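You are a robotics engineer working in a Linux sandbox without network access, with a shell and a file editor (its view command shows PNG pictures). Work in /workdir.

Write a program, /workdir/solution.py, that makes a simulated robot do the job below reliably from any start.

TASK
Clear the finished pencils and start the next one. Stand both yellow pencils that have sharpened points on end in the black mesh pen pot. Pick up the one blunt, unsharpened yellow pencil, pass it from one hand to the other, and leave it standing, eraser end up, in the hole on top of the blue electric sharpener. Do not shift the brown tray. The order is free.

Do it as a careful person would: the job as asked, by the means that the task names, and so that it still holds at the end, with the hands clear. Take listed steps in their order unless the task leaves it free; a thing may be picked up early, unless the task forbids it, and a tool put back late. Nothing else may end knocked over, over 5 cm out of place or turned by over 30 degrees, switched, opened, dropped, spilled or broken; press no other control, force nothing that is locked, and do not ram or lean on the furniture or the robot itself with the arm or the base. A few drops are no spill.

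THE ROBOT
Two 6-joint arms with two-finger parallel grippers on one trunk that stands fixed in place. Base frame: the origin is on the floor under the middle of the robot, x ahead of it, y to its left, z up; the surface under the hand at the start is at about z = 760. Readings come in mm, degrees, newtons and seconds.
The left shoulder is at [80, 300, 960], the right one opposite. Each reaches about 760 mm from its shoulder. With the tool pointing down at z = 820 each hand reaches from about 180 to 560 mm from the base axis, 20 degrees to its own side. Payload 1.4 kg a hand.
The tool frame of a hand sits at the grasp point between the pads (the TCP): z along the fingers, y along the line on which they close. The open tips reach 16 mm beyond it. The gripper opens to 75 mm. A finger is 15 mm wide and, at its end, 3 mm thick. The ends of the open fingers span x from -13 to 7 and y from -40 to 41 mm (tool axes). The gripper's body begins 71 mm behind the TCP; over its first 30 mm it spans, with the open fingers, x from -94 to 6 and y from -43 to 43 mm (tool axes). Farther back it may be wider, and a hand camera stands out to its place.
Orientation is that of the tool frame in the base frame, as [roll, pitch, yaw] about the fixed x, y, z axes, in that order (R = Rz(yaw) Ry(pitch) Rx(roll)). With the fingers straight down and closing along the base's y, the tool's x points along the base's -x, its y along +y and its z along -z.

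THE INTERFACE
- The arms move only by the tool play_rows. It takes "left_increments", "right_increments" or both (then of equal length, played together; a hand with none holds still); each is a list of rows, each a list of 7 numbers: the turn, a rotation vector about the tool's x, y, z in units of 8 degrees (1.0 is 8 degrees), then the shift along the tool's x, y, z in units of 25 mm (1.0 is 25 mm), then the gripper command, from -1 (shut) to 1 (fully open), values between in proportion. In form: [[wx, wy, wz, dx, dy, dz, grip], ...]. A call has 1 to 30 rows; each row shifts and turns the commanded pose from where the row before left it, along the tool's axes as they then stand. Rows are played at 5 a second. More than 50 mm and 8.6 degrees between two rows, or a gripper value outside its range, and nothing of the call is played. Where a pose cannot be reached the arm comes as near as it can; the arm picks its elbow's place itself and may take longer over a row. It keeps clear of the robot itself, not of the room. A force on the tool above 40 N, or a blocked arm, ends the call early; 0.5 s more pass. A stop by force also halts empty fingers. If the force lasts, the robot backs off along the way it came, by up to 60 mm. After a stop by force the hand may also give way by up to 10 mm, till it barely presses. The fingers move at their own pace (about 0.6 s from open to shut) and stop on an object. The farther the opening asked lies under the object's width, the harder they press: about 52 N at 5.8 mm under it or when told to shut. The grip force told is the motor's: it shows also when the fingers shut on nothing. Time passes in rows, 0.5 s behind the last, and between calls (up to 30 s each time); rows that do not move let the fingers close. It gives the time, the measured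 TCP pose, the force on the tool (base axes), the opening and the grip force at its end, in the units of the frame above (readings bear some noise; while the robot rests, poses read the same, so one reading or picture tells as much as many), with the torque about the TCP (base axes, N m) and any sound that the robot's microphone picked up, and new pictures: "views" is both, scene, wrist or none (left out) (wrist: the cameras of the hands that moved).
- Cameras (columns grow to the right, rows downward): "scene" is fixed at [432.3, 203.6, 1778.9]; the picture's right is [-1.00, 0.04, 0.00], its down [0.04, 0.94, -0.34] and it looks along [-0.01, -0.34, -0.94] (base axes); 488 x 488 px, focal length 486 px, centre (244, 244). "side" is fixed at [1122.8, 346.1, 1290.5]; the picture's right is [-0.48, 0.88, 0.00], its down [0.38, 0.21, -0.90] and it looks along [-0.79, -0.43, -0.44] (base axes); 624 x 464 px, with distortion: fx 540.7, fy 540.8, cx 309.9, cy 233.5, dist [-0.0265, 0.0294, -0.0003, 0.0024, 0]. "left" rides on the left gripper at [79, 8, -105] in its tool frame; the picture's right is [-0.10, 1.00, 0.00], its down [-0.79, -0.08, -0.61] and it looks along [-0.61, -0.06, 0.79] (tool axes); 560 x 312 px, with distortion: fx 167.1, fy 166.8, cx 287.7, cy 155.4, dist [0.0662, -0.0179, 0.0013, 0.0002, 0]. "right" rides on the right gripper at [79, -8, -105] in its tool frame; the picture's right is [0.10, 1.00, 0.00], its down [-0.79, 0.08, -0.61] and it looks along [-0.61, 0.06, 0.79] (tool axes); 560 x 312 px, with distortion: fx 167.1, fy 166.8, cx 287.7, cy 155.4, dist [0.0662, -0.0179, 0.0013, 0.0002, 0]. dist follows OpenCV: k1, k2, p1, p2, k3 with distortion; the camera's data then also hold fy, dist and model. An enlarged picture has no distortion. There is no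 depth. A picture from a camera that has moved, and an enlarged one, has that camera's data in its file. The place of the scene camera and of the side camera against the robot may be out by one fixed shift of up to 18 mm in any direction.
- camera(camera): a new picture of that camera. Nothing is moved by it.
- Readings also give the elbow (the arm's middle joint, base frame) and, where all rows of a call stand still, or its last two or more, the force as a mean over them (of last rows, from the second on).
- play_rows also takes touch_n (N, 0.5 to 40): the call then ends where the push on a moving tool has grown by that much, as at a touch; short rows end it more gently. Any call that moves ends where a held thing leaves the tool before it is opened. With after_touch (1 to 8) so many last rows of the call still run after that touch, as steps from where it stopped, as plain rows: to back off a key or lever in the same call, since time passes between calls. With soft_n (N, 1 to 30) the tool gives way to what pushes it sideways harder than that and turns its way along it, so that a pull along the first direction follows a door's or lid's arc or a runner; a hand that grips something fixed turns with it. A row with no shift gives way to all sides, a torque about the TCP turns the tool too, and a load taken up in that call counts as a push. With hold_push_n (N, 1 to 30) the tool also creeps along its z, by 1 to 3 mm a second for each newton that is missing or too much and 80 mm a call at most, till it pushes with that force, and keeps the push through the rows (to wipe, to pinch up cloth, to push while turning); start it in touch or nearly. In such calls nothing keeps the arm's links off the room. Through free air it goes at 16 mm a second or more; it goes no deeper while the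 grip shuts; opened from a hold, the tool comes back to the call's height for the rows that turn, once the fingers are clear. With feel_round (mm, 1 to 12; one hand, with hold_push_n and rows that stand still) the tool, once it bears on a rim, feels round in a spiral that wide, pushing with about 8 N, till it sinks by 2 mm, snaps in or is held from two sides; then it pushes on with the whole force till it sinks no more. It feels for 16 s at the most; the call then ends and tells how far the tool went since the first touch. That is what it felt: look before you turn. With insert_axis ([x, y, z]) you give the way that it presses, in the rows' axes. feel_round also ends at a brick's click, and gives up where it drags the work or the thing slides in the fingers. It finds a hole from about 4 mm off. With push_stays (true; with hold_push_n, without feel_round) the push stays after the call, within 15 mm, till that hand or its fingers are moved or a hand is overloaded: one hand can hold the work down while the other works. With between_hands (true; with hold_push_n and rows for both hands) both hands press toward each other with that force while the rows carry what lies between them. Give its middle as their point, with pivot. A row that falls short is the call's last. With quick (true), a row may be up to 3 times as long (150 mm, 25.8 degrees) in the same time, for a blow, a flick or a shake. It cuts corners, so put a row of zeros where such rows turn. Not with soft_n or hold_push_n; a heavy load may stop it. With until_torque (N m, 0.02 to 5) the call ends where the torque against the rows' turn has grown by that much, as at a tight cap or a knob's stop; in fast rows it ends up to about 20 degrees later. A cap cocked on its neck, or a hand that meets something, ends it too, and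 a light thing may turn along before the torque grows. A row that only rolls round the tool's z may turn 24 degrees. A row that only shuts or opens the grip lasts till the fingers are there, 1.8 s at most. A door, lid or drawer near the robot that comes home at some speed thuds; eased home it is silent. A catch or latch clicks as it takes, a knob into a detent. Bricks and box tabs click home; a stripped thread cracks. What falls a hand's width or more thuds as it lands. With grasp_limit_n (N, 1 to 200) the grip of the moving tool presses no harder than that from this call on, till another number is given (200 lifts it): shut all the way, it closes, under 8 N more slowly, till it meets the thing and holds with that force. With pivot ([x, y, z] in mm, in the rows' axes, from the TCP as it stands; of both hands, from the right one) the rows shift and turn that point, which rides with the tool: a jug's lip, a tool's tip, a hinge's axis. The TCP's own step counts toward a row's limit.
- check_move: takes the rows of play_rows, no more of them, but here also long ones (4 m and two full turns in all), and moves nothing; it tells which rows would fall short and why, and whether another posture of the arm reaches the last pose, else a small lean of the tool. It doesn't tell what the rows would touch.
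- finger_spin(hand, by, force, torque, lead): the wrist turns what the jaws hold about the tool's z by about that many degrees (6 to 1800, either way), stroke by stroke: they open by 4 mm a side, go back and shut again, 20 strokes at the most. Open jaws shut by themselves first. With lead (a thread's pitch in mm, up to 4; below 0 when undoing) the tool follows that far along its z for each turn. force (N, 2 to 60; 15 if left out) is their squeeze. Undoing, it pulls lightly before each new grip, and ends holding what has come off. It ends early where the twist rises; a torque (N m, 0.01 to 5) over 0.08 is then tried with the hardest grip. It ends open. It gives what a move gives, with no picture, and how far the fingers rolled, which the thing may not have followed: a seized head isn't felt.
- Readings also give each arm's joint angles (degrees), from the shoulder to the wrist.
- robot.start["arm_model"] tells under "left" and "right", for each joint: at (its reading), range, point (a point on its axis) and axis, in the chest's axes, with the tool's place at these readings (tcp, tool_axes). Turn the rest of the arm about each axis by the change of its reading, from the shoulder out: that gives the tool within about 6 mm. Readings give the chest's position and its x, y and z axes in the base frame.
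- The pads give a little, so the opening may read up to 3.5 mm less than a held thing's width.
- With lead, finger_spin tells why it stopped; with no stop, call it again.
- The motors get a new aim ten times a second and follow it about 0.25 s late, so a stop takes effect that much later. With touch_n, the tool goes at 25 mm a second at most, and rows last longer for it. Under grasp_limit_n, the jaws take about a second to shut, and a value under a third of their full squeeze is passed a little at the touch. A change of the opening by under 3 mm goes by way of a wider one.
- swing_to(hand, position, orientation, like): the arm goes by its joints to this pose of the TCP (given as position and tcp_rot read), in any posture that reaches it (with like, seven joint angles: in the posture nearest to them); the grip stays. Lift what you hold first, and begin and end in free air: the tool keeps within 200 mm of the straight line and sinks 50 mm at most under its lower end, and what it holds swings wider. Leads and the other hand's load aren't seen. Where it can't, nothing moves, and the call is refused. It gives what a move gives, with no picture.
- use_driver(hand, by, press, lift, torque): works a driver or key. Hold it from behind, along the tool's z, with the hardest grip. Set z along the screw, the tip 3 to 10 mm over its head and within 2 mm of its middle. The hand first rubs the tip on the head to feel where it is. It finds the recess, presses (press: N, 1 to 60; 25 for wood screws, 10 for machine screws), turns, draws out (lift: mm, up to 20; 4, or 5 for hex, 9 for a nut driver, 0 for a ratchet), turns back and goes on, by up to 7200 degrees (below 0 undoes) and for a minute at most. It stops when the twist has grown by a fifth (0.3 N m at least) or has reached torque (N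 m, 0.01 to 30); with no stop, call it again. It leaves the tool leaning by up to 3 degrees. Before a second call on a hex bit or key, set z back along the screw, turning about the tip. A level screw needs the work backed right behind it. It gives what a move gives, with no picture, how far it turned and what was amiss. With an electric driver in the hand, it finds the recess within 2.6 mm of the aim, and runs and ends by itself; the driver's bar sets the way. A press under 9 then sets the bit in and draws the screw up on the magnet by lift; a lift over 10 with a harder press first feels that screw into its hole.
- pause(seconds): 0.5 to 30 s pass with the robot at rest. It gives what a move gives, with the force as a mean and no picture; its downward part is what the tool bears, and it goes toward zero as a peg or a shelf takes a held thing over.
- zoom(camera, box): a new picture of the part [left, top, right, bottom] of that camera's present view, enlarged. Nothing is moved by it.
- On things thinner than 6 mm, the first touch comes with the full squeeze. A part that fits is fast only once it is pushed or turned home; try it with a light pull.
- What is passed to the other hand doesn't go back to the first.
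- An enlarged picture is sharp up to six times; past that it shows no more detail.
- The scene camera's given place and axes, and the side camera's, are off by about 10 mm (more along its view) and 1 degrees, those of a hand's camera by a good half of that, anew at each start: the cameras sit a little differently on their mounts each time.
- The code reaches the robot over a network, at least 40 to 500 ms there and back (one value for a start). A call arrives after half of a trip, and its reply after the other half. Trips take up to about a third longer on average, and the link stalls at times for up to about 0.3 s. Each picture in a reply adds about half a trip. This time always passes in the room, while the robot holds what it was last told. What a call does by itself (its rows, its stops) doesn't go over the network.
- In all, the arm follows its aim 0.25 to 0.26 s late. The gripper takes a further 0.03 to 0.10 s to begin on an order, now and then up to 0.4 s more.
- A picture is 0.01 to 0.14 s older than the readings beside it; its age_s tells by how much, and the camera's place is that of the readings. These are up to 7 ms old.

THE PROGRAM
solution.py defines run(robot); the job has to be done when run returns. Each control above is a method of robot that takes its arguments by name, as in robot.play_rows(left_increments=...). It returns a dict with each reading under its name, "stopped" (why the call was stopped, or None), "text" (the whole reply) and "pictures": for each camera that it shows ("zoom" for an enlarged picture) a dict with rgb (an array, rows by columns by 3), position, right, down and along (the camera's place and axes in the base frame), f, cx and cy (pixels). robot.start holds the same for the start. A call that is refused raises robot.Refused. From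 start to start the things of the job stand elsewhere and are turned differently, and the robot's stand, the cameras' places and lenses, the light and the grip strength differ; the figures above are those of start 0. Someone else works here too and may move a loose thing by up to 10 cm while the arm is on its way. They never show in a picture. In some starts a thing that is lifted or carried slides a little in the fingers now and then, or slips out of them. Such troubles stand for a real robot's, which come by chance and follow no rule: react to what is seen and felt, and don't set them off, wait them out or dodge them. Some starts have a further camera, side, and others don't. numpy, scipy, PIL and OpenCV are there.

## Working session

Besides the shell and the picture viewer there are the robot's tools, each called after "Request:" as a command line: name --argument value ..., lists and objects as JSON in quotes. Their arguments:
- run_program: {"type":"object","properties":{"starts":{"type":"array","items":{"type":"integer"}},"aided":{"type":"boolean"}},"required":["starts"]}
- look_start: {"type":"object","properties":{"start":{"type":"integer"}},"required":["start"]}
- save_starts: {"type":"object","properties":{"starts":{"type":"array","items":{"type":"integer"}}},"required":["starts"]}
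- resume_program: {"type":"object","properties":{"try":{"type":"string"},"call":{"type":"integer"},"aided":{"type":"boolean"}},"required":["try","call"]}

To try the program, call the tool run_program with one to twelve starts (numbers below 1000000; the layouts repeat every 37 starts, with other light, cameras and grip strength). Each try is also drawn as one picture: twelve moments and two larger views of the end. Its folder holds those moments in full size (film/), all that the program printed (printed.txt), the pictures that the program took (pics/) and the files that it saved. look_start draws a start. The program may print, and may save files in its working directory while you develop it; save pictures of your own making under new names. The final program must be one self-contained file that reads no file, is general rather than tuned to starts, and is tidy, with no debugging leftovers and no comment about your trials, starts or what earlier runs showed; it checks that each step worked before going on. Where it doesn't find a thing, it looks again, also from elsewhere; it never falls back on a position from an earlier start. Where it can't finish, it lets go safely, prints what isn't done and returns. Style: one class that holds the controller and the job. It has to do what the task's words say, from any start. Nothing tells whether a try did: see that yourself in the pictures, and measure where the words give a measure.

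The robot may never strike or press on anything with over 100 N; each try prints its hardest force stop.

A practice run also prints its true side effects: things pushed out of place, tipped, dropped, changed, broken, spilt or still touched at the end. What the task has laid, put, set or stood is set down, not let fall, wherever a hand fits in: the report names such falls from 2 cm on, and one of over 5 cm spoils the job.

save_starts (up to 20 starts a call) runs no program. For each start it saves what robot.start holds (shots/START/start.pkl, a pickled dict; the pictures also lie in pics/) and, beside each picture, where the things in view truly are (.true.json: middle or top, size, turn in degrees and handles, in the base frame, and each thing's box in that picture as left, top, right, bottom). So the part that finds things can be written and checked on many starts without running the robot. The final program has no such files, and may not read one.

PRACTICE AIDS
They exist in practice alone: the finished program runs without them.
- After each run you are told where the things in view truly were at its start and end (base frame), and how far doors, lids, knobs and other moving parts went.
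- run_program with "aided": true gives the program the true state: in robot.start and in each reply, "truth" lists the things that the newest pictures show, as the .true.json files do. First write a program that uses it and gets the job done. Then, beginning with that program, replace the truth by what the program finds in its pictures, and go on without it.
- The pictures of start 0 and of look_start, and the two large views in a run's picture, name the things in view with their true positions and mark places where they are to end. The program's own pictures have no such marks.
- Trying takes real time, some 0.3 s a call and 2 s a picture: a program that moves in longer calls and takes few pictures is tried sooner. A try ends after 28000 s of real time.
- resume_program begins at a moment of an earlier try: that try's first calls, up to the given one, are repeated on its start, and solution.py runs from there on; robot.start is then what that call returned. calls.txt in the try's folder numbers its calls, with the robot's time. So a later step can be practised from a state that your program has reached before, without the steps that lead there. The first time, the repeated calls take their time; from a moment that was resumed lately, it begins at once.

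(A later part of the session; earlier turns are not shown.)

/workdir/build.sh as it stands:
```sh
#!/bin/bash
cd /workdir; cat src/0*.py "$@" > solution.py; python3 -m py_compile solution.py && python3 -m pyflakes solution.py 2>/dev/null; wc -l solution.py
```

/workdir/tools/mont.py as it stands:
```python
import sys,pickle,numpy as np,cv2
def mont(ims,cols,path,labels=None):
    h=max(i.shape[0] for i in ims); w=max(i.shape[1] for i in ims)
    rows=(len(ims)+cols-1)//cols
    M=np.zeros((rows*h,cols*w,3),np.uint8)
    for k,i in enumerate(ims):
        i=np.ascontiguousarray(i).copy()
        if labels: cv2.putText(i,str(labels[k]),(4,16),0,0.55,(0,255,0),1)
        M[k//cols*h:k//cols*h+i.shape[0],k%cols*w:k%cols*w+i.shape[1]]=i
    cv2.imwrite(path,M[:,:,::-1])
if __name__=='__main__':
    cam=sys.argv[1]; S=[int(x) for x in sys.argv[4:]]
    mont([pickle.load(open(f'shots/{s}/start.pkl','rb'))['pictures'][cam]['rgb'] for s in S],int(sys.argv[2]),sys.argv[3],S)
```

```bash
cd /workdir && cat tools/t2.py | head -50; cat tools/lib.py | head -40; cat tools/odd.py; ls runs
```

```text
exec(open('/workdir/tools/lib.py').read())
for s in DATA:
    log,E,tr=load(f'runs/006_start{s}'); W=[v for t,v in log if t=='survey']; Zs=[v for t,v in log if t.startswith('zoom') and 'sharpened' in t and v.camera=='scene']
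    t0=time.time(); st=yellow_stripes(W[0]); print('==',s,len(st),end=' ')
    for e in st:
        k=np.argmin([norm(e.mean(0)-p.mean(0)) for n,p in true_pencils(tr)]); n,p=true_pencils(tr)[k]
        r=lying_pencil(Zs[k],e,W[1:])
        if r is None: print(n[:5],None,end=' '); continue
        pp=paint_of(r.ends,r.blunt)
        print(n[:5],int(r.blunt),round(direction(r.ends)@direction(p)),(r.ends-p).mean(0) ,f'{goes_on([Zs[k]],pp):.2f} {goes_on([Zs[k]],pp[::-1]):.2f}',end=' | ')
    print(round(time.time()-t0))
import sys,pickle,glob,time,os,zlib
for f in sorted(glob.glob('/workdir/src/0[1-6]*.py')): exec(compile(open(f).read(),f,'exec'))
sys.path.insert(0,'/workdir/tools')
from mont import mont
np.set_printoptions(suppress=True,linewidth=170,precision=1)
DATA=(2,6,10,11,16,22,23,31)
def revive(d):
    v=SimpleNamespace(**d)
    if 'jpg' in d: v.rgb=cv2.imdecode(v.jpg,-1); v.free=cv2.imdecode(v.free,-1).astype(np.float32)
    if 'clear' in d: v.free=np.where(v.clear>0,FAR,0).astype(np.float32)
    v.grey=v.rgb.mean(2,dtype=np.float32); v.yellow=v.rgb@np.float32([-0.5,1.5,-1.3]); return v
def rundir(run): return run if os.path.isdir(str(run)) else sorted(glob.glob(f'/workdir/runs/{run}*'))[0]
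def load(run):
    log,arms,truth=pickle.load(open(rundir(run)+'/log2.pkl','rb'))[:3]
    return [(t,revive(v)) for t,v in log],arms,truth
def V(run,i): return revive(pickle.load(open(f'{rundir(run)}/v/{i}.pkl','rb')))
def S(run,n): return SimpleNamespace(**pickle.loads(zlib.decompress(open(f'{rundir(run)}/s{n}.pkl','rb').read())))
def true_pencils(tr): return [(t['name'],np.array(t['centre'])+np.outer([-95,95],heading(t['yaw']))) for t in tr if t['name'].endswith('sharpened pencil')]
def poly(im,uv,col=(0,255,0)):
    cv2.polylines(im,[(np.clip(np.asarray(uv),-3e3,3e3)*8).astype(np.int32)],False,col,1,cv2.LINE_AA,3)
def outlined(v):
    im=v.rgb.copy(); im[cv2.morphologyEx(np.uint8(v.free==FAR),cv2.MORPH_GRADIENT,np.ones((2,2)))>0]=(0,255,255); return im
import sys,glob,re
for d in sorted(sum([glob.glob(f'/workdir/runs/{r}*') for r in sys.argv[1:]],[])):
    L=open(d+'/log.txt').read().split('\n'); print('==',d[-12:],L[-2][:70])
    for i,l in enumerate(L):
        odd=any(k in l for k in ('!!','Trouble','no route','no pick','None','play off','seated False'))
        if m:=re.search(r'at([-\d.]+) ang([-\d.]+) .* -> at([-\d.]+) ang([-\d.]+)',l):
            a,b,c,e=map(float,m.groups()); odd|=abs(a-c)>6 or abs((b-e+180)%360-180)>3
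        if 'glide' in l and 'False' in l: odd|=not L[i+1].startswith('   shut')
        if m:=re.search(r'shut . ([\d.]+)',l): odd|=not 5.5<float(m[1])<7.8
        if odd: print(l[:135])
003_start0
004_start0
004_start37
005_start0
006_start10
006_start11
006_start16
006_start2
006_start22
006_start23
006_start31
006_start6
007_start0
008_start0
009_start0
010_start0
011_start0
012_start0
013_start101
013_start102
013_start103
013_start104
014_start105
014_start106
014_start107
014_start108
014_start109
014_start110
014_start111
014_start112
015_start113
015_start114
015_start115
015_start116
015_start117
015_start118
015_start144
015_start148
016_start119
016_start120
016_start121
016_start122
016_start123
016_start124
016_start125
016_start126
016_start127
016_start128
016_start129
016_start130
017_start119
018_start119
019_start132
019_start133
019_start134
019_start135
019_start136
019_start137
019_start138
019_start139
019_start140
019_start141
019_start142
019_start143
```

```bash
cd /workdir && export OMP_NUM_THREADS=1 && (timeout 500 python3 tools/t2.py 2>&1 | tail -30)
```

```text
== 2 3 unsha 1 1 [-2.2  4.5 -0.6] 0.01 0.61 | sharp 0 -1 [ 1.1  4.4 -1.3] 0.24 0.53 | sharp 0 1 [ 0.8  2.1 -0.3] 0.14 0.18 | 4
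== 6 3 unsha 1 1 [-7.5 -6.2  1.2] 0.01 0.57 | sharp 0 -1 [-2.8 -6.   0.8] 0.21 0.57 | sharp 0 1 [-5.  -4.2 -0.3] 0.08 0.14 | 4
== 10 3 unsha 1 1 [-0.7  1.9  2.8] 0.00 0.45 | sharp 0 -1 [2.8 1.8 2.2] 0.12 0.50 | sharp 0 -1 [ 0.8  2.1 -0.3] 0.06 0.26 | 4
== 11 3 unsha 1 1 [-7.4  2.2  3.3] 0.02 0.54 | sharp 0 -1 [-2.6  2.6  3.3] 0.10 0.50 | sharp 0 -1 [-2.7  1.8 -0.3] 0.04 0.67 | 4
== 16 3 unsha 1 1 [-6.  -0.8  5.4] 0.00 0.55 | sharp 0 -1 [-1.7 -0.7  4.7] 0.11 0.54 | sharp 0 -1 [-2.  -2.5  3.5] 0.06 0.20 | 4
== 22 3 unsha 1 1 [-5.7  2.5  2.2] 0.01 0.59 | sharp 0 -1 [-2.   2.5  1.8] 0.21 0.59 | sharp 0 -1 [-3.5  1.6 -0.3] 0.13 0.64 | 4
== 23 3 unsha 1 1 [-4.5  1.9  3. ] 0.01 0.60 | sharp 0 -1 [-0.4  2.1  3. ] 0.31 0.58 | sharp 0 -1 [-0.3  1.9 -0.3] 0.09 0.18 | 4
== 31 3 unsha 1 1 [-2.3 -0.2  4.7] 0.01 0.59 | sharp 0 -1 [0.9 0.2 4.4] 0.23 0.60 | sharp 0 -1 [ 1.  -0.2  2.9] 0.12 0.24 | 4
```

```bash
cd /workdir && cp solution.py /workdir/plain_tidied.py.bak && ./build.sh dev/debug.py && df -h /workdir | tail -1
```

```text
1925 solution.py
/dev/vda        252G  5.5G   76G   7% /
```

Request:
run_program --starts '[131,145,146,147,149,150]'

```text
start 131: the program ran to its end; ended at 542 s after 317 calls; force stops 0; side effects: none; picture: runs/020_start131/film.png
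truly, at the start (base frame, mm): sharpened pencil middle [520.0, -111.0, 764.0], turned -6.0 degrees; pen pot top [663.0, -28.0, 764.0], turned 48.0 degrees; sharpened pencil middle [634.0, -202.0, 820.0], turned -173.0 degrees; unsharpened pencil middle [644.0, -295.0, 821.0], turned 2.0 degrees; electric sharpener hole top [523.0, 141.0, 872.0], turned -96.0 degrees; steel ruler middle [503.0, -321.0, 780.0], turned -90.0 degrees; shavings bin middle [510.0, 153.0, 859.0], turned -96.0 degrees; eraser middle [460.0, 440.0, 766.0], turned -65.0 degrees; sharpener rotor middle [523.0, 141.0, 874.0], turned to -0.0 degrees (shut 0.0, open 360.0); electric pencil sharpener middle [523.0, 141.0, 840.0], turned -96.0 degrees; sharpener lead middle [598.0, 222.0, 771.0]; hole punch lever middle [625.0, -388.0, 846.0], turned to -0.0 degrees (shut 0.0, open 16.0); pencil tray middle [635.0, -312.0, 802.0], turned -90.0 degrees; small barrel plug middle [514.0, 87.0, 781.0], turned -6.0 degrees; hole punch middle [635.0, -388.0, 807.0], turned -90.0 degrees; extension cord middle [584.0, 131.0, 710.0]
truly, at the end (base frame, mm): sharpened pencil middle [684.0, -30.0, 843.0], turned 7.0 degrees; pen pot top [663.0, -28.0, 764.0], turned 48.0 degrees; sharpened pencil middle [682.0, -20.0, 842.0], turned -170.0 degrees; unsharpened pencil middle [523.0, 141.0, 967.0], turned -141.0 degrees; electric sharpener hole top [523.0, 141.0, 872.0], turned -96.0 degrees; eraser middle [460.0, 440.0, 766.0], turned -65.0 degrees; hole punch lever middle [625.0, -388.0, 846.0], turned to -0.0 degrees (shut 0.0, open 16.0); notepad middle [560.0, 600.0, 764.0], turned -86.0 degrees; steel ruler middle [503.0, -321.0, 780.0], turned -90.0 degrees; thick black cable middle [484.0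, -731.0, 753.0]; hole punch middle [635.0, -388.0, 807.0], turned -90.0 degrees
truly, parts that move: sharpener rotor turns from 0 (shut) to 360 (open) degrees: -0 at the start, -0 to -0 on the way, 0 at the end; hole punch lever turns from 0 (shut) to 16 (open) degrees: -0 at the start, -0 to -0 on the way, -0 at the end; clamp lever turns from -3 (shut) to 75 (open) degrees: -0.5 at the start, -0.5 to -0.5 on the way, -0.5 at the end
Done.
[c317 p109 t542 r1053]

start 145: the program ran to its end; ended at 457 s after 262 calls; force stops 0; side effects: none; picture: runs/020_start145/film.png
truly, at the start (base frame, mm): sharpened pencil middle [469.0, 3.0, 764.0], turned -119.0 degrees; pen pot top [652.0, -51.0, 764.0], turned -119.0 degrees; sharpened pencil middle [534.0, -152.0, 820.0], turned -173.0 degrees; unsharpened pencil middle [544.0, -245.0, 821.0], turned 2.0 degrees; electric sharpener hole top [423.0, 191.0, 872.0], turned -96.0 degrees; shavings bin middle [410.0, 203.0, 859.0], turned -96.0 degrees; steel ruler middle [403.0, -271.0, 780.0], turned -90.0 degrees; sharpener rotor middle [423.0, 191.0, 874.0], turned to -0.0 degrees (shut 0.0, open 360.0); electric pencil sharpener middle [423.0, 191.0, 840.0], turned -96.0 degrees; hole punch lever middle [525.0, -338.0, 846.0], turned to -0.0 degrees (shut 0.0, open 16.0); sharpener lead middle [498.0, 272.0, 771.0]; pencil tray middle [535.0, -262.0, 802.0], turned -90.0 degrees; hole punch middle [535.0, -338.0, 807.0], turned -90.0 degrees; small barrel plug middle [414.0, 137.0, 781.0], turned -6.0 degrees; eraser middle [360.0, 490.0, 766.0], turned -65.0 degrees; extension cord middle [484.0, 181.0, 710.0]
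truly, at the end (base frame, mm): sharpened pencil middle [672.0, -52.0, 841.0], turned -180.0 degrees; pen pot top [652.0, -51.0, 764.0], turned -119.0 degrees; sharpened pencil middle [630.0, -51.0, 844.0], turned -160.0 degrees; unsharpened pencil middle [423.0, 191.0, 967.0], turned -78.0 degrees; electric sharpener hole top [423.0, 191.0, 872.0], turned -96.0 degrees; eraser middle [360.0, 490.0, 766.0], turned -65.0 degrees; hole punch lever middle [525.0, -338.0, 846.0], turned to -0.0 degrees (shut 0.0, open 16.0); notepad middle [460.0, 650.0, 764.0], turned -86.0 degrees; thick black cable middle [384.0, -681.0, 753.0]; hole punch middle [535.0, -338.0, 807.0], turned -90.0 degrees; steel ruler middle [403.0, -271.0, 780.0], turned -90.0 degrees; sharpener rotor middle [423.0, 191.0, 874.0], turned to -0.0 degrees (shut 0.0, open 360.0); thick cable connector middle [584.0, -674.0, 788.0], turned 27.0 degrees; shavings bin middle [410.0, 203.0, 859.0], turned -96.0 degrees; marker pen middle [600.0, 450.0, 769.0], turned -10.0 degrees; pencil tray middle [535.0, -262.0, 802.0], turned -90.0 degrees
truly, parts that move: sharpener rotor turns from 0 (shut) to 360 (open) degrees: -0 at the start, -0 to -0 on the way, -0 at the end; hole punch lever turns from 0 (shut) to 16 (open) degrees: -0 at the start, -0 to -0 on the way, -0 at the end; clamp lever turns from -3 (shut) to 75 (open) degrees: -0.5 at the start, -0.5 to -0.5 on the way, -0.5 at the end
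Done.
[c262 p96 t457 r883]

start 146: the program ran to its end; ended at 1873 s after 715 calls; force stops 0; side effects: none; picture: runs/020_start146/film.png
truly, at the start (base frame, mm): sharpened pencil middle [543.0, -21.0, 764.0], turned -36.0 degrees; pen pot top [778.0, -25.0, 764.0], turned 88.0 degrees; sharpened pencil middle [634.0, -152.0, 820.0], turned -173.0 degrees; unsharpened pencil middle [644.0, -245.0, 821.0], turned 2.0 degrees; electric sharpener hole top [523.0, 191.0, 872.0], turned -96.0 degrees; steel ruler middle [503.0, -271.0, 780.0], turned -90.0 degrees; shavings bin middle [510.0, 203.0, 859.0], turned -96.0 degrees; electric pencil sharpener middle [523.0, 191.0, 840.0], turned -96.0 degrees; small barrel plug middle [514.0, 137.0, 781.0], turned -6.0 degrees; sharpener lead middle [598.0, 272.0, 771.0]; hole punch lever middle [625.0, -338.0, 846.0], turned to -0.0 degrees (shut 0.0, open 16.0); eraser middle [460.0, 490.0, 766.0], turned -65.0 degrees; pencil tray middle [635.0, -262.0, 802.0], turned -90.0 degrees; hole punch middle [635.0, -338.0, 807.0], turned -90.0 degrees; extension cord middle [584.0, 181.0, 710.0]; square work board middle [711.0, -301.0, 782.0], turned -89.0 degrees
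truly, at the end (base frame, mm): sharpened pencil middle [760.0, -35.0, 842.0], turned 18.0 degrees; pen pot top [778.0, -25.0, 764.0], turned 88.0 degrees; sharpened pencil middle [755.0, -12.0, 848.0], turned 168.0 degrees; unsharpened pencil middle [524.0, 191.0, 967.0], turned -154.0 degrees; electric sharpener hole top [523.0, 191.0, 872.0], turned -96.0 degrees; eraser middle [460.0, 490.0, 766.0], turned -65.0 degrees; thick black cable middle [484.0, -681.0, 753.0]; hole punch lever middle [625.0, -338.0, 846.0], turned to -0.0 degrees (shut 0.0, open 16.0); notepad middle [560.0, 650.0, 764.0], turned -86.0 degrees; steel ruler middle [503.0, -271.0, 780.0], turned -90.0 degrees; shavings bin middle [510.0, 203.0, 859.0], turned -96.0 degrees
truly, parts that move: hole punch lever turns from 0 (shut) to 16 (open) degrees: -0 at the start, -0 to -0 on the way, -0 at the end; sharpener rotor turns from 0 (shut) to 360 (open) degrees: -0 at the start, -0 to -0 on the way, -0 at the end; clamp lever turns from -3 (shut) to 75 (open) degrees: -0.5 at the start, -0.5 to -0.5 on the way, -0.5 at the end; outlet switch turns from -9 (shut) to 9 (open) degrees: 9 at the start, 9 to 9 on the way, 9 at the end
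Trouble: a pencil is not to be seen.
Trouble: a pencil is not to be seen.
Not done: a sharpened pencil is not in the pot.
[c715 p266 t1873 r2702]

start 147: the program ran to its end; ended at 652 s after 339 calls; force stops 0; side effects: none; picture: runs/020_start147/film.png
truly, at the start (base frame, mm): sharpened pencil middle [462.0, 61.0, 764.0], turned -129.0 degrees; pen pot top [753.0, 35.0, 764.0], turned 20.0 degrees; sharpened pencil middle [584.0, -102.0, 820.0], turned -173.0 degrees; unsharpened pencil middle [594.0, -195.0, 821.0], turned 2.0 degrees; electric sharpener hole top [473.0, 241.0, 872.0], turned -96.0 degrees; steel ruler middle [453.0, -221.0, 780.0], turned -90.0 degrees; shavings bin middle [460.0, 253.0, 859.0], turned -96.0 degrees; sharpener rotor middle [473.0, 241.0, 874.0], turned to -0.0 degrees (shut 0.0, open 360.0); hole punch lever middle [575.0, -288.0, 846.0], turned to -0.0 degrees (shut 0.0, open 16.0); electric pencil sharpener middle [473.0, 241.0, 840.0], turned -96.0 degrees; hole punch middle [585.0, -288.0, 807.0], turned -90.0 degrees; pencil tray middle [585.0, -212.0, 802.0], turned -90.0 degrees; small barrel plug middle [464.0, 187.0, 781.0], turned -6.0 degrees; sharpener lead middle [548.0, 322.0, 771.0]; square work board middle [661.0, -251.0, 782.0], turned -89.0 degrees; eraser middle [410.0, 540.0, 766.0], turned -65.0 degrees
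truly, at the end (base frame, mm): sharpened pencil middle [732.0, 39.0, 843.0], turned 168.0 degrees; pen pot top [753.0, 35.0, 764.0], turned 21.0 degrees; sharpened pencil middle [738.0, 58.0, 849.0], turned 137.0 degrees; unsharpened pencil middle [473.0, 241.0, 967.0], turned -144.0 degrees; electric sharpener hole top [473.0, 241.0, 872.0], turned -96.0 degrees; eraser middle [410.0, 540.0, 766.0], turned -65.0 degrees; thick black cable middle [434.0, -631.0, 753.0]; shavings bin middle [459.0, 254.0, 859.0], turned -96.0 degrees; notepad middle [510.0, 700.0, 764.0], turned -86.0 degrees; electric pencil sharpener middle [473.0, 241.0, 840.0], turned -96.0 degrees; hole punch lever middle [575.0, -288.0, 846.0], turned to -0.0 degrees (shut 0.0, open 16.0); thin black lead middle [423.0, -753.0, 727.0]
truly, parts that move: sharpener rotor turns from 0 (shut) to 360 (open) degrees: -0 at the start, -0 to -0 on the way, -0 at the end; hole punch lever turns from 0 (shut) to 16 (open) degrees: -0 at the start, -0 to -0 on the way, -0 at the end; clamp lever turns from -3 (shut) to 75 (open) degrees: -0.5 at the start, -0.5 to -0.5 on the way, -0.5 at the end
Done.
[c339 p109 t652 r1211]

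start 149: the program ran to its end; ended at 570 s after 322 calls; force stops 0; side effects: none; picture: runs/020_start149/film.png
truly, at the start (base frame, mm): sharpened pencil middle [511.0, -50.0, 764.0], turned 133.0 degrees; pen pot top [782.0, -40.0, 764.0], turned 149.0 degrees; sharpened pencil middle [584.0, -152.0, 820.0], turned -173.0 degrees; unsharpened pencil middle [594.0, -245.0, 821.0], turned 2.0 degrees; electric sharpener hole top [473.0, 191.0, 872.0], turned -96.0 degrees; steel ruler middle [453.0, -271.0, 780.0], turned -90.0 degrees; shavings bin middle [460.0, 203.0, 859.0], turned -96.0 degrees; sharpener rotor middle [473.0, 191.0, 874.0], turned to -0.0 degrees (shut 0.0, open 360.0); electric pencil sharpener middle [473.0, 191.0, 840.0], turned -96.0 degrees; hole punch lever middle [575.0, -338.0, 846.0], turned to -0.0 degrees (shut 0.0, open 16.0); sharpener lead middle [548.0, 272.0, 771.0]; small barrel plug middle [464.0, 137.0, 781.0], turned -6.0 degrees; pencil tray middle [585.0, -262.0, 802.0], turned -90.0 degrees; hole punch middle [585.0, -338.0, 807.0], turned -90.0 degrees; eraser middle [410.0, 490.0, 766.0], turned -65.0 degrees; extension cord middle [534.0, 181.0, 710.0]
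truly, at the end (base frame, mm): sharpened pencil middle [762.0, -47.0, 843.0], turned -154.0 degrees; pen pot top [782.0, -40.0, 764.0], turned 149.0 degrees; sharpened pencil middle [757.0, -28.0, 849.0], turned -178.0 degrees; unsharpened pencil middle [473.0, 192.0, 967.0], turned -61.0 degrees; electric sharpener hole top [473.0, 191.0, 872.0], turned -96.0 degrees; eraser middle [410.0, 490.0, 766.0], turned -65.0 degrees; thick black cable middle [434.0, -681.0, 753.0]; notepad middle [510.0, 650.0, 764.0], turned -86.0 degrees; hole punch lever middle [575.0, -338.0, 846.0], turned to -0.0 degrees (shut 0.0, open 16.0); sharpener rotor middle [473.0, 191.0, 874.0], turned to -0.0 degrees (shut 0.0, open 360.0); shavings bin middle [460.0, 203.0, 859.0], turned -96.0 degrees; steel ruler middle [453.0, -271.0, 780.0], turned -90.0 degrees; hole punch middle [585.0, -338.0, 807.0], turned -90.0 degrees
truly, parts that move: sharpener rotor turns from 0 (shut) to 360 (open) degrees: -0 at the start, -0 to -0 on the way, -0 at the end; hole punch lever turns from 0 (shut) to 16 (open) degrees: -0 at the start, -0 to -0 on the way, -0 at the end; clamp lever turns from -3 (shut) to 75 (open) degrees: -0.5 at the start, -0.5 to -0.5 on the way, -0.5 at the end
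Done.
[c322 p112 t570 r1057]

start 150: the program ran to its end; ended at 585 s after 325 calls; force stops 0; side effects: none; picture: runs/020_start150/film.png
truly, at the start (base frame, mm): sharpened pencil middle [471.0, -70.0, 764.0], turned 138.0 degrees; pen pot top [729.0, -23.0, 764.0], turned 48.0 degrees; sharpened pencil middle [534.0, -152.0, 820.0], turned -173.0 degrees; unsharpened pencil middle [544.0, -245.0, 821.0], turned 2.0 degrees; electric sharpener hole top [423.0, 191.0, 872.0], turned -96.0 degrees; shavings bin middle [410.0, 203.0, 859.0], turned -96.0 degrees; steel ruler middle [403.0, -271.0, 780.0], turned -90.0 degrees; sharpener rotor middle [423.0, 191.0, 874.0], turned to -0.0 degrees (shut 0.0, open 360.0); electric pencil sharpener middle [423.0, 191.0, 840.0], turned -96.0 degrees; hole punch lever middle [525.0, -338.0, 846.0], turned to -0.0 degrees (shut 0.0, open 16.0); sharpener lead middle [498.0, 272.0, 771.0]; pencil tray middle [535.0, -262.0, 802.0], turned -90.0 degrees; hole punch middle [535.0, -338.0, 807.0], turned -90.0 degrees; small barrel plug middle [414.0, 137.0, 781.0], turned -6.0 degrees; eraser middle [360.0, 490.0, 766.0], turned -65.0 degrees; extension cord middle [484.0, 181.0, 710.0]
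truly, at the end (base frame, mm): sharpened pencil middle [745.0, -37.0, 843.0], turned -41.0 degrees; pen pot top [729.0, -23.0, 764.0], turned 48.0 degrees; sharpened pencil middle [737.0, -44.0, 843.0], turned 145.0 degrees; unsharpened pencil middle [424.0, 191.0, 967.0], turned -69.0 degrees; electric sharpener hole top [423.0, 191.0, 872.0], turned -96.0 degrees; eraser middle [360.0, 490.0, 766.0], turned -65.0 degrees; hole punch lever middle [525.0, -338.0, 846.0], turned to -0.0 degrees (shut 0.0, open 16.0); notepad middle [460.0, 650.0, 764.0], turned -86.0 degrees; thick black cable middle [384.0, -681.0, 753.0]; hole punch middle [535.0, -338.0, 807.0], turned -90.0 degrees; shavings bin middle [410.0, 203.0, 859.0], turned -96.0 degrees; steel ruler middle [403.0, -271.0, 780.0], turned -90.0 degrees; thick cable connector middle [584.0, -674.0, 788.0], turned 27.0 degrees; marker pen middle [600.0, 450.0, 769.0], turned -10.0 degrees; electric pencil sharpener middle [423.0, 191.0, 840.0], turned -96.0 degrees; sharpener lead middle [498.0, 272.0, 771.0]
truly, parts that move: sharpener rotor turns from 0 (shut) to 360 (open) degrees: -0 at the start, -0 to -0 on the way, -0 at the end; hole punch lever turns from 0 (shut) to 16 (open) degrees: -0 at the start, -0 to -0 on the way, -0 at the end; clamp lever turns from -3 (shut) to 75 (open) degrees: -0.5 at the start, -0.5 to -0.5 on the way, -0.5 at the end
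Done.
[c325 p108 t585 r1103]
```

```bash
cd /workdir && cut -c1-230 runs/020_start146/log.txt; python3 tools/odd.py 020; cat tools/v.py
```

```text
[c0 p0 t0 r0] calibrate
[c76 p36 t142 r248] look_round
   potted 40
   pot [775.5 -32.9 857.2  41.5] shp [521.7 185.1 921.   83.6] potted 0 lying B[544, -253, 825, 734, -248, 820] S[539, -169, 821, 727, -146, 822] S[617, -82, 764, 464, 30, 764]
[c83 p43 t142 r279] pick_up
   pick right at115.0 ang8.0 y[0. 0.] dep5.6 roll 0.0 merit 0.4 [617. -82. 764.] 
   play off 88 right miss [ -3.1  -3.1 -10.1] 1.4deg F[ 3.5  3.1 -0.1] [  39.    71.9   21.2   86.2    6.9 -104.8] elbow min 16.6 t: 178.7 left_position: [331.9, 530.6, 1106.1] left_tcp_rot:
   glide r False 15 miss [-0.1  0.2  3.8] 0.1deg F[-1.8 -0.6  2.6] lead 12.9
   shut r 6.5 57.4
[c107 p45 t203 r338] put_in_pot
   grip [46, 47] at115.0 ang8.0 y[0. 0.] dep5.6 -> at117.5 ang7.8 y[0.2 0.6] dep4.4
   confirm 49 [ 0.4 -1.1 -1.3]
   line r [760.3 -38.9 884.1] miss [0.2 2.1 2.6] 0.4deg F[-7.1 -3.   1.3]
   confirm 51 [ 0.7 -0.3 -2.5]
   play off 121 right miss [ -0.8   0.2 -10. ] 0.8deg F[ 5.7  1.9 -1.6] [ 23.8  58.8  59.5 -21.7  11.6   2.3] elbow min 40.5 t: 232.5 left_position: [658.5, 84.9, 1172.1] left_tcp_rot: 
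[c121 p51 t232 r397] look_round
   potted 59 [-75, -33, 57, 36, 8, -91]
   pot [775.4 -32.9 857.2  41.5] shp [521.8 185.1 921.   83.4] potted 1 lying B[544, -253, 825, 734, -248, 820] S[539, -169, 821, 727, -146, 822]
[c132 p59 t248 r432] pick_up
   pick right at145.0 ang156.0 y[-0.  0.] dep2.4 roll 0.0 merit 4.9 [ 727. -146.  822.] relocate
   glide r True 11 miss [-2.6 -1.  -0.4] 0.6deg F[-5.7 -2.   0.1] lead 4.0
   shut r 7.0 56.5
[c149 p61 t283 r478] lay_down
   grip [62, 63] at145.0 ang156.0 y[-0.  0.] dep2.4 -> at146.2 ang156.3 y[-0.3 -0.5] dep2.8
   glide r True 7 miss [ 0.1 -0.1 -0.3] 0.2deg F[-1.6 -1.7  3. ] lead 3.8
[c163 p63 t304 r513] look_round
   potted 71 [-75, -33, 57, 36, 8, -91]
   pot [775.3 -32.8 857.2  41.4] shp [521.8 185.  921.   83.5] potted 1 lying B[544, -253, 825, 734, -248, 820] S[432, -46, 764, 578, 76, 764]
[c173 p71 t314 r540] pick_up
   pick left at145.0 ang8.0 y[0. 0.] dep5.6 roll 0.0 merit 8.4 [578.  76. 764.] 
   glide l False 16 miss [ 0.5 -0.6  2.6] 0.4deg F[-0.9 -1.3  3.8] lead 13.4
   shut l 6.7 56.7
[c198 p73 t362 r587] put_in_pot
   grip [74, 75] at145.0 ang8.0 y[0. 0.] dep5.6 -> at150.7 ang7.2 y[ 0.  -0.5] dep7.5
   confirm 77 [-0.6 -1.3  2.6]
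   line l [738.4 -15.7 911.5] miss [-1.7  1.1  1.8] 0.5deg F[-9.1  3.9  2.6]
   confirm 79 [-0.3  1.6 -0.3]
[c211 p79 t388 r641] look_round
   potted 90 [-74, -35, 58, 36, 8, -91]
   play off 260 right miss [ -1.   -1.8 -11.1] 1.5deg F[ 4.1 -2.7  0.9] [-24.  41.  46.  87. -53.  92.] elbow min 40.0 t: 525.8 left_position: [331.6, 536.0, 1100.2] left_tcp_rot:
   potted 117 [-74, -35, 58, 36, 8, -91]
   pot [775.4 -32.9 857.2  41.4] shp [521.8 185.2 921.   83.6] potted 1 lying B[544, -253, 825, 734, -248, 820]
[c299 p117 t673 r1067] pick_up
   pick right at145.0 ang156.0 y[-0.  0.] dep2.4 roll -14.0 merit 6.1 [ 734. -248.  820.] 
   glide r True 11 miss [-0.1  0.4 -0.3] 0.2deg F[-7.5 -1.5  0.6] lead 2.5
   shut r 6.4 57.1
[c316 p119 t698 r1106] hand_over
   grip [120, 121] at145.0 ang156.0 y[-0.  0.] dep2.4 -> at147.5 ang156.7 y[-0.1  0.1] dep3.3
   grip [122, 123, 124] at147.5 ang156.7 y[-0.1  0.1] dep3.3 -> at146.8 ang156.6 y[-0.3 -0.2] dep3.5
   glide l True 13 miss [-0.3 -0.2  0.7] 0.1deg F[-5.1  1.3  0.8] lead 2.8
   shut l 6.2 57.1
[c341 p124 t740 r1215] put_in_sharpener
   grip [125, 126] at85.0 ang8.0 y[0. 0.] dep0.3 -> at82.9 ang7.9 y[ 0.4 -1.7] dep0.6
   grip [127, 128] at82.9 ang7.9 y[ 0.4 -1.7] dep0.6 -> at83.9 ang7.7 y[ 0.4 -1.7] dep0.0
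   glide l False 18 miss [0.1 0.3 6.2] 0.5deg F[-3.4  0.9  0.7] lead 13.1
   glide l True 19 miss [ 0.5 -0.1  0.3] 0.2deg F[1.  0.1 2.4] lead 7.2
   confirm 130 [-0.2 -0.1 -0.5]
[c396 p130 t823 r1373] look_round
   potted 136 [-74, -35, 58, 36, 8, -91]
   seated 138 True
   play off 449 left miss [ -0.2 -13.9  -2.7] 1.1deg F[ 2.   1.  -1.5] [ 10.9  49.   46.7  13.5  -5.  -98.5] elbow min 46.7 t: 992.5 left_position: [756.3, 397.8, 1045.3] left_tcp_rot:
   play off 452 left miss [-3.6 10.4 11. ] 1.3deg F[-4.8 -0.4  1.9] [  9.7  69.7  47.9 -43.7 -10.2  76.3] elbow min 47.8 t: 1002.4 left_position: [743.9, 505.4, 1011.2] left_tcp_rot
   play off 454 left miss [  0.7   1.8 -11.1] 1.2deg F[ 5.9 -0.3 -1.9] [ -2.4  64.2  31.7   2.7  64.3 101.7] elbow min 31.7 t: 1008.2 left_position: [750.1, 143.7, 1029.4] left_tcp_rot
   play off 456 right miss [ 1.  -1.9 -8.9] 0.5deg F[9.6 0.7 0.2] [  3.6  64.4  27.5  13.8 -14.8 -56.5] elbow min 21.9 t: 1012.4 left_position: [750.0, 143.5, 1029.8] left_tcp_rot
   play off 461 left miss [ 0.5  1.4 -9.3] 1.0deg F[-0.1  0.7 -1.6] [ -2.4  64.2  31.7   2.7  64.3 101.7] elbow min 31.7 t: 1024.8 left_position: [749.9, 143.3, 1031.3] left_tcp_rot
   play off 463 left miss [ -1.1   1.9 -15.5] 1.5deg F[ 9.6  0.5 -0.7] [-3.2 63.6 34.2  4.6 32.8 58.1] elbow min 32.9 t: 1032.2 left_position: [787.8, 204.9, 968.4] left_tcp_rot:
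   play off 487 left miss [-4.1  0.2  8. ] 1.1deg F[-5.5  5.2 -0.7] [-43.6  46.5  45.9 -18.8 -36.9 -86.3] elbow min 45.9 t: 1109.5 left_position: [596.6, -121.2, 1214.8] left_tcp_ro
   potted 173 [-74, -35, 58, 36, 8, -91]
   pot [775.5 -33.1 857.2  41.3] shp [521.8 185.  921.   83.8] potted 1 lying
[c498 p173 t1154 r1790] pick_up
Trouble: a pencil is not to be seen.
[c498 p173 t1154 r1790] look_round
   potted 179 [-74, -35, 58, 36, 8, -91]
   seated 181 True
   play off 528 right miss [ -0.9  -1.3 -12. ] 1.8deg F[ 2.2 -1.2 -1.5] [-24.  41.  46.  87. -53.  92.] elbow min 39.8 t: 1239.7 left_position: [331.3, 535.8, 1102.4] left_tcp_rot
   play off 533 left miss [-4.3 -1.1 10.3] 1.4deg F[-1.2  0.3  1.1] [-24.9  68.5  22.3  -6.   27.8  92.2] elbow min 18.0 t: 1255.6 left_position: [727.7, -51.3, 1102.2] left_tcp_rot
   play off 538 right miss [ 0.8  2.4 20.7] 2.3deg F[-7.  -1.2  1.1] [ 10.4  68.4  34.9 -12.1  16.6 -91.7] elbow min 34.9 t: 1270.3 left_position: [727.8, -51.9, 1100.6] left_tcp_rot
   play off 540 left miss [-3.3  0.3  8.9] 0.9deg F[-5.2  1.8  0.1] [-24.9  68.5  22.3  -6.   27.8  92.2] elbow min 22.3 t: 1272.5 left_position: [730.1, -47.2, 1100.8] left_tcp_rot
   play off 553 left miss [ 2.3 -0.9 12.3] 1.5deg F[-7.8 -1.  -0.9] [ 9.1 58.7 29.  44.6  4.6 12.6] elbow min 29.0 t: 1329.0 left_position: [708.0, 401.3, 935.7] left_tcp_rot:
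   play off 557 left miss [ -2.3   1.1 -14. ] 2.0deg F[ 3.2  0.4 -1.2] [  8.8  51.   30.2  62.9   3.4 -93.1] elbow min 28.8 t: 1340.0 left_position: [681.5, 346.8, 968.3] left_tcp_rot:
   play off 559 left miss [ 3.7  0.1 14.9] 1.6deg F[-7.3 -1.4 -1.6] [ 9.1 58.7 29.  44.6  4.6 12.6] elbow min 29.0 t: 1346.6 left_position: [709.0, 404.9, 938.4] left_tcp_rot:
   play off 566 left miss [ 0.2 -1.3 -9.3] 0.9deg F[-0.4  0.4 -2.3] [ 13.9  66.3  37.    1.7 -10.9 -99. ] elbow min 37.0 t: 1366.2 left_position: [787.7, 474.5, 958.0] left_tcp_rot:
   potted 216 [-74, -35, 58, 36, 8, -91]
   pot [775.6 -33.3 857.2  41.2] shp [521.8 185.1 921.   83.3] potted 1 lying
[c597 p216 t1489 r2231] pick_up
Trouble: a pencil is not to be seen.
[c597 p216 t1489 r2232] look_round
   potted 222 [-74, -35, 58, 36, 8, -91]
   seated 224 True
   play off 640 left miss [-3.4 -0.  -8.5] 1.3deg F[4.2 2.3 0.4] [25.6 43.  47.6 81.9 43.6 66.3] elbow min 45.8 t: 1611.8 left_position: [515.9, 429.7, 919.6] left_tcp_rot:
   play off 668 left miss [ -0.3  -1.6 -13.2] 1.1deg F[ 0.4 -0.6 -1.7] [ 13.9  66.3  37.    1.7 -10.9 -99. ] elbow min 37.0 t: 1716.9 left_position: [787.2, 474.2, 954.0] left_tcp_rot:
   play off 675 right miss [ -0.3  -3.6 -14.3] 1.8deg F[10.2  0.4 -0.2] [  3.6  64.4  27.5  13.8 -14.8 -56.5] elbow min 21.2 t: 1736.0 left_position: [751.0, 142.0, 1039.6] left_tcp_rot
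   play off 685 right miss [-2.9 -0.  13.4] 2.0deg F[-6.9  3.5  0.5] [-18.9  60.8  37.1 -37.8 -59.8 -68.2] elbow min 37.1 t: 1765.4 left_position: [790.4, 204.3, 984.6] left_tcp_rot:
   potted 266 [-74, -35, 58, 36, 8, -91]
   pot [775.6 -33.2 857.2  41.2] shp [521.8 185.  921.   83.6] potted 1 lying
Not done: a sharpened pencil is not in the pot.
[c715 p266 t1873 r2702] misses [3.6 0.5 8.1 1.1]
== 020_start131 [c317 p109 t542 r1053] misses [2.7 0.4 5.2 0.9]
   grip [62, 63] at135.0 ang156.0 y[-0.  0.] dep2.4 -> at128.5 ang153.5 y[ 0.2 -1.8] dep2.2
== 020_start145 [c262 p96 t457 r883] misses [2.6 0.4 5.6 0.8]
   grip [62, 63] at135.0 ang148.0 y[-0.  0.] dep3.1 -> at146.5 ang149.1 y[ 0.  -0.2] dep6.2
== 020_start146 [c715 p266 t1873 r2702] misses [3.6 0.5 8.1 1.1]
   play off 88 right miss [ -3.1  -3.1 -10.1] 1.4deg F[ 3.5  3.1 -0.1] [  39.    71.9   21.2   86.2    6.9 -104.8] elbow min 16.6 t: 17
   play off 121 right miss [ -0.8   0.2 -10. ] 0.8deg F[ 5.7  1.9 -1.6] [ 23.8  58.8  59.5 -21.7  11.6   2.3] elbow min 40.5 t: 232.5 l
   play off 260 right miss [ -1.   -1.8 -11.1] 1.5deg F[ 4.1 -2.7  0.9] [-24.  41.  46.  87. -53.  92.] elbow min 40.0 t: 525.8 left_po
   glide l False 18 miss [0.1 0.3 6.2] 0.5deg F[-3.4  0.9  0.7] lead 13.1
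   play off 449 left miss [ -0.2 -13.9  -2.7] 1.1deg F[ 2.   1.  -1.5] [ 10.9  49.   46.7  13.5  -5.  -98.5] elbow min 46.7 t: 992.5 le
   play off 452 left miss [-3.6 10.4 11. ] 1.3deg F[-4.8 -0.4  1.9] [  9.7  69.7  47.9 -43.7 -10.2  76.3] elbow min 47.8 t: 1002.4 left
   play off 454 left miss [  0.7   1.8 -11.1] 1.2deg F[ 5.9 -0.3 -1.9] [ -2.4  64.2  31.7   2.7  64.3 101.7] elbow min 31.7 t: 1008.2 l
   play off 456 right miss [ 1.  -1.9 -8.9] 0.5deg F[9.6 0.7 0.2] [  3.6  64.4  27.5  13.8 -14.8 -56.5] elbow min 21.9 t: 1012.4 left_p
   play off 461 left miss [ 0.5  1.4 -9.3] 1.0deg F[-0.1  0.7 -1.6] [ -2.4  64.2  31.7   2.7  64.3 101.7] elbow min 31.7 t: 1024.8 left
   play off 463 left miss [ -1.1   1.9 -15.5] 1.5deg F[ 9.6  0.5 -0.7] [-3.2 63.6 34.2  4.6 32.8 58.1] elbow min 32.9 t: 1032.2 left_po
   play off 487 left miss [-4.1  0.2  8. ] 1.1deg F[-5.5  5.2 -0.7] [-43.6  46.5  45.9 -18.8 -36.9 -86.3] elbow min 45.9 t: 1109.5 left
Trouble: a pencil is not to be seen.
   play off 528 right miss [ -0.9  -1.3 -12. ] 1.8deg F[ 2.2 -1.2 -1.5] [-24.  41.  46.  87. -53.  92.] elbow min 39.8 t: 1239.7 left_p
   play off 533 left miss [-4.3 -1.1 10.3] 1.4deg F[-1.2  0.3  1.1] [-24.9  68.5  22.3  -6.   27.8  92.2] elbow min 18.0 t: 1255.6 left
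   play off 538 right miss [ 0.8  2.4 20.7] 2.3deg F[-7.  -1.2  1.1] [ 10.4  68.4  34.9 -12.1  16.6 -91.7] elbow min 34.9 t: 1270.3 lef
   play off 540 left miss [-3.3  0.3  8.9] 0.9deg F[-5.2  1.8  0.1] [-24.9  68.5  22.3  -6.   27.8  92.2] elbow min 22.3 t: 1272.5 left
   play off 553 left miss [ 2.3 -0.9 12.3] 1.5deg F[-7.8 -1.  -0.9] [ 9.1 58.7 29.  44.6  4.6 12.6] elbow min 29.0 t: 1329.0 left_posit
   play off 557 left miss [ -2.3   1.1 -14. ] 2.0deg F[ 3.2  0.4 -1.2] [  8.8  51.   30.2  62.9   3.4 -93.1] elbow min 28.8 t: 1340.0 l
   play off 559 left miss [ 3.7  0.1 14.9] 1.6deg F[-7.3 -1.4 -1.6] [ 9.1 58.7 29.  44.6  4.6 12.6] elbow min 29.0 t: 1346.6 left_posit
   play off 566 left miss [ 0.2 -1.3 -9.3] 0.9deg F[-0.4  0.4 -2.3] [ 13.9  66.3  37.    1.7 -10.9 -99. ] elbow min 37.0 t: 1366.2 left
Trouble: a pencil is not to be seen.
   play off 640 left miss [-3.4 -0.  -8.5] 1.3deg F[4.2 2.3 0.4] [25.6 43.  47.6 81.9 43.6 66.3] elbow min 45.8 t: 1611.8 left_position
   play off 668 left miss [ -0.3  -1.6 -13.2] 1.1deg F[ 0.4 -0.6 -1.7] [ 13.9  66.3  37.    1.7 -10.9 -99. ] elbow min 37.0 t: 1716.9 l
   play off 675 right miss [ -0.3  -3.6 -14.3] 1.8deg F[10.2  0.4 -0.2] [  3.6  64.4  27.5  13.8 -14.8 -56.5] elbow min 21.2 t: 1736.0 
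   play off 685 right miss [-2.9 -0.  13.4] 2.0deg F[-6.9  3.5  0.5] [-18.9  60.8  37.1 -37.8 -59.8 -68.2] elbow min 37.1 t: 1765.4 lef
== 020_start147 [c339 p109 t652 r1211] misses [2.4 0.4 5.  0.7]
   play off 121 left miss [ 0.5  0.4 -9.9] 0.9deg F[ 6.3 -2.3 -1.3] [-28.7  59.6  58.3 -29.7 -28.7  -0.9] elbow min 41.2 t: 235.7 left_
   play off 213 left miss [-0.5  0.8 -9.2] 0.8deg F[ 6.9 -2.1 -1.2] [ -8.2  58.   53.6 -15.6  39.6   6.6] elbow min 38.4 t: 400.6 left_
== 020_start149 [c322 p112 t570 r1057] misses [2.8 0.4 6.2 0.8]
   play off 122 right miss [-0.3 -1.  -9.2] 1.0deg F[ 6.7  2.7 -2.4] [ 25.9  60.9  57.5 -25.   24.4  11.7] elbow min 39.9 t: 217.6 left
   glide r False 8 miss [-0.1  0.2  3.7] 0.2deg F[-9.8 -6.6  4.3] lead 12.2
   play off 165 right miss [-2.6 -5.6 -6.9] 1.2deg F[ 4.4  4.9 -1.2] [35.7 59.1 36.2 70.2 -1.8 -4.4] elbow min 32.2 t: 284.1 left_posit
   grip [90, 91] at95.0 ang156.0 y[-0.  0.] dep2.4 -> at113.7 ang160.8 y[ 0.6 -1.1] dep1.0
   grip [92, 93] at113.7 ang160.8 y[ 0.6 -1.1] dep1.0 -> at98.9 ang156.5 y[0.9 0.8] dep0.2
== 020_start150 [c325 p108 t585 r1103] misses [2.3 0.4 4.5 0.8]
   grip [47, 48] at155.0 ang0.0 y[0. 0.] dep4.3 -> at161.3 ang1.8 y[1.2 1. ] dep3.3
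   glide r False 11 miss [-0.3  0.2  1. ] 0.1deg F[-3.1 -2.9  4.1] lead 12.1
exec(open('/workdir/tools/lib.py').read())
# v.py run cols scale ids
ids=[]
for i in sys.argv[4:]:
    a,_,b=i.partition('-'); ids+=list(range(int(a),int(b or a)+1))
k=float(sys.argv[3]); mont([cv2.resize(outlined(V(sys.argv[1],i)),None,fx=k,fy=k,interpolation=cv2.INTER_AREA) for i in ids],int(sys.argv[2]),'/workdir/view/a.png',ids)
```

```bash
cd /workdir && python3 tools/v.py 020_start146 4 0.8 59 80 81 82 83 84 85 86 87 88 89 90
```

```text
(no output)
```

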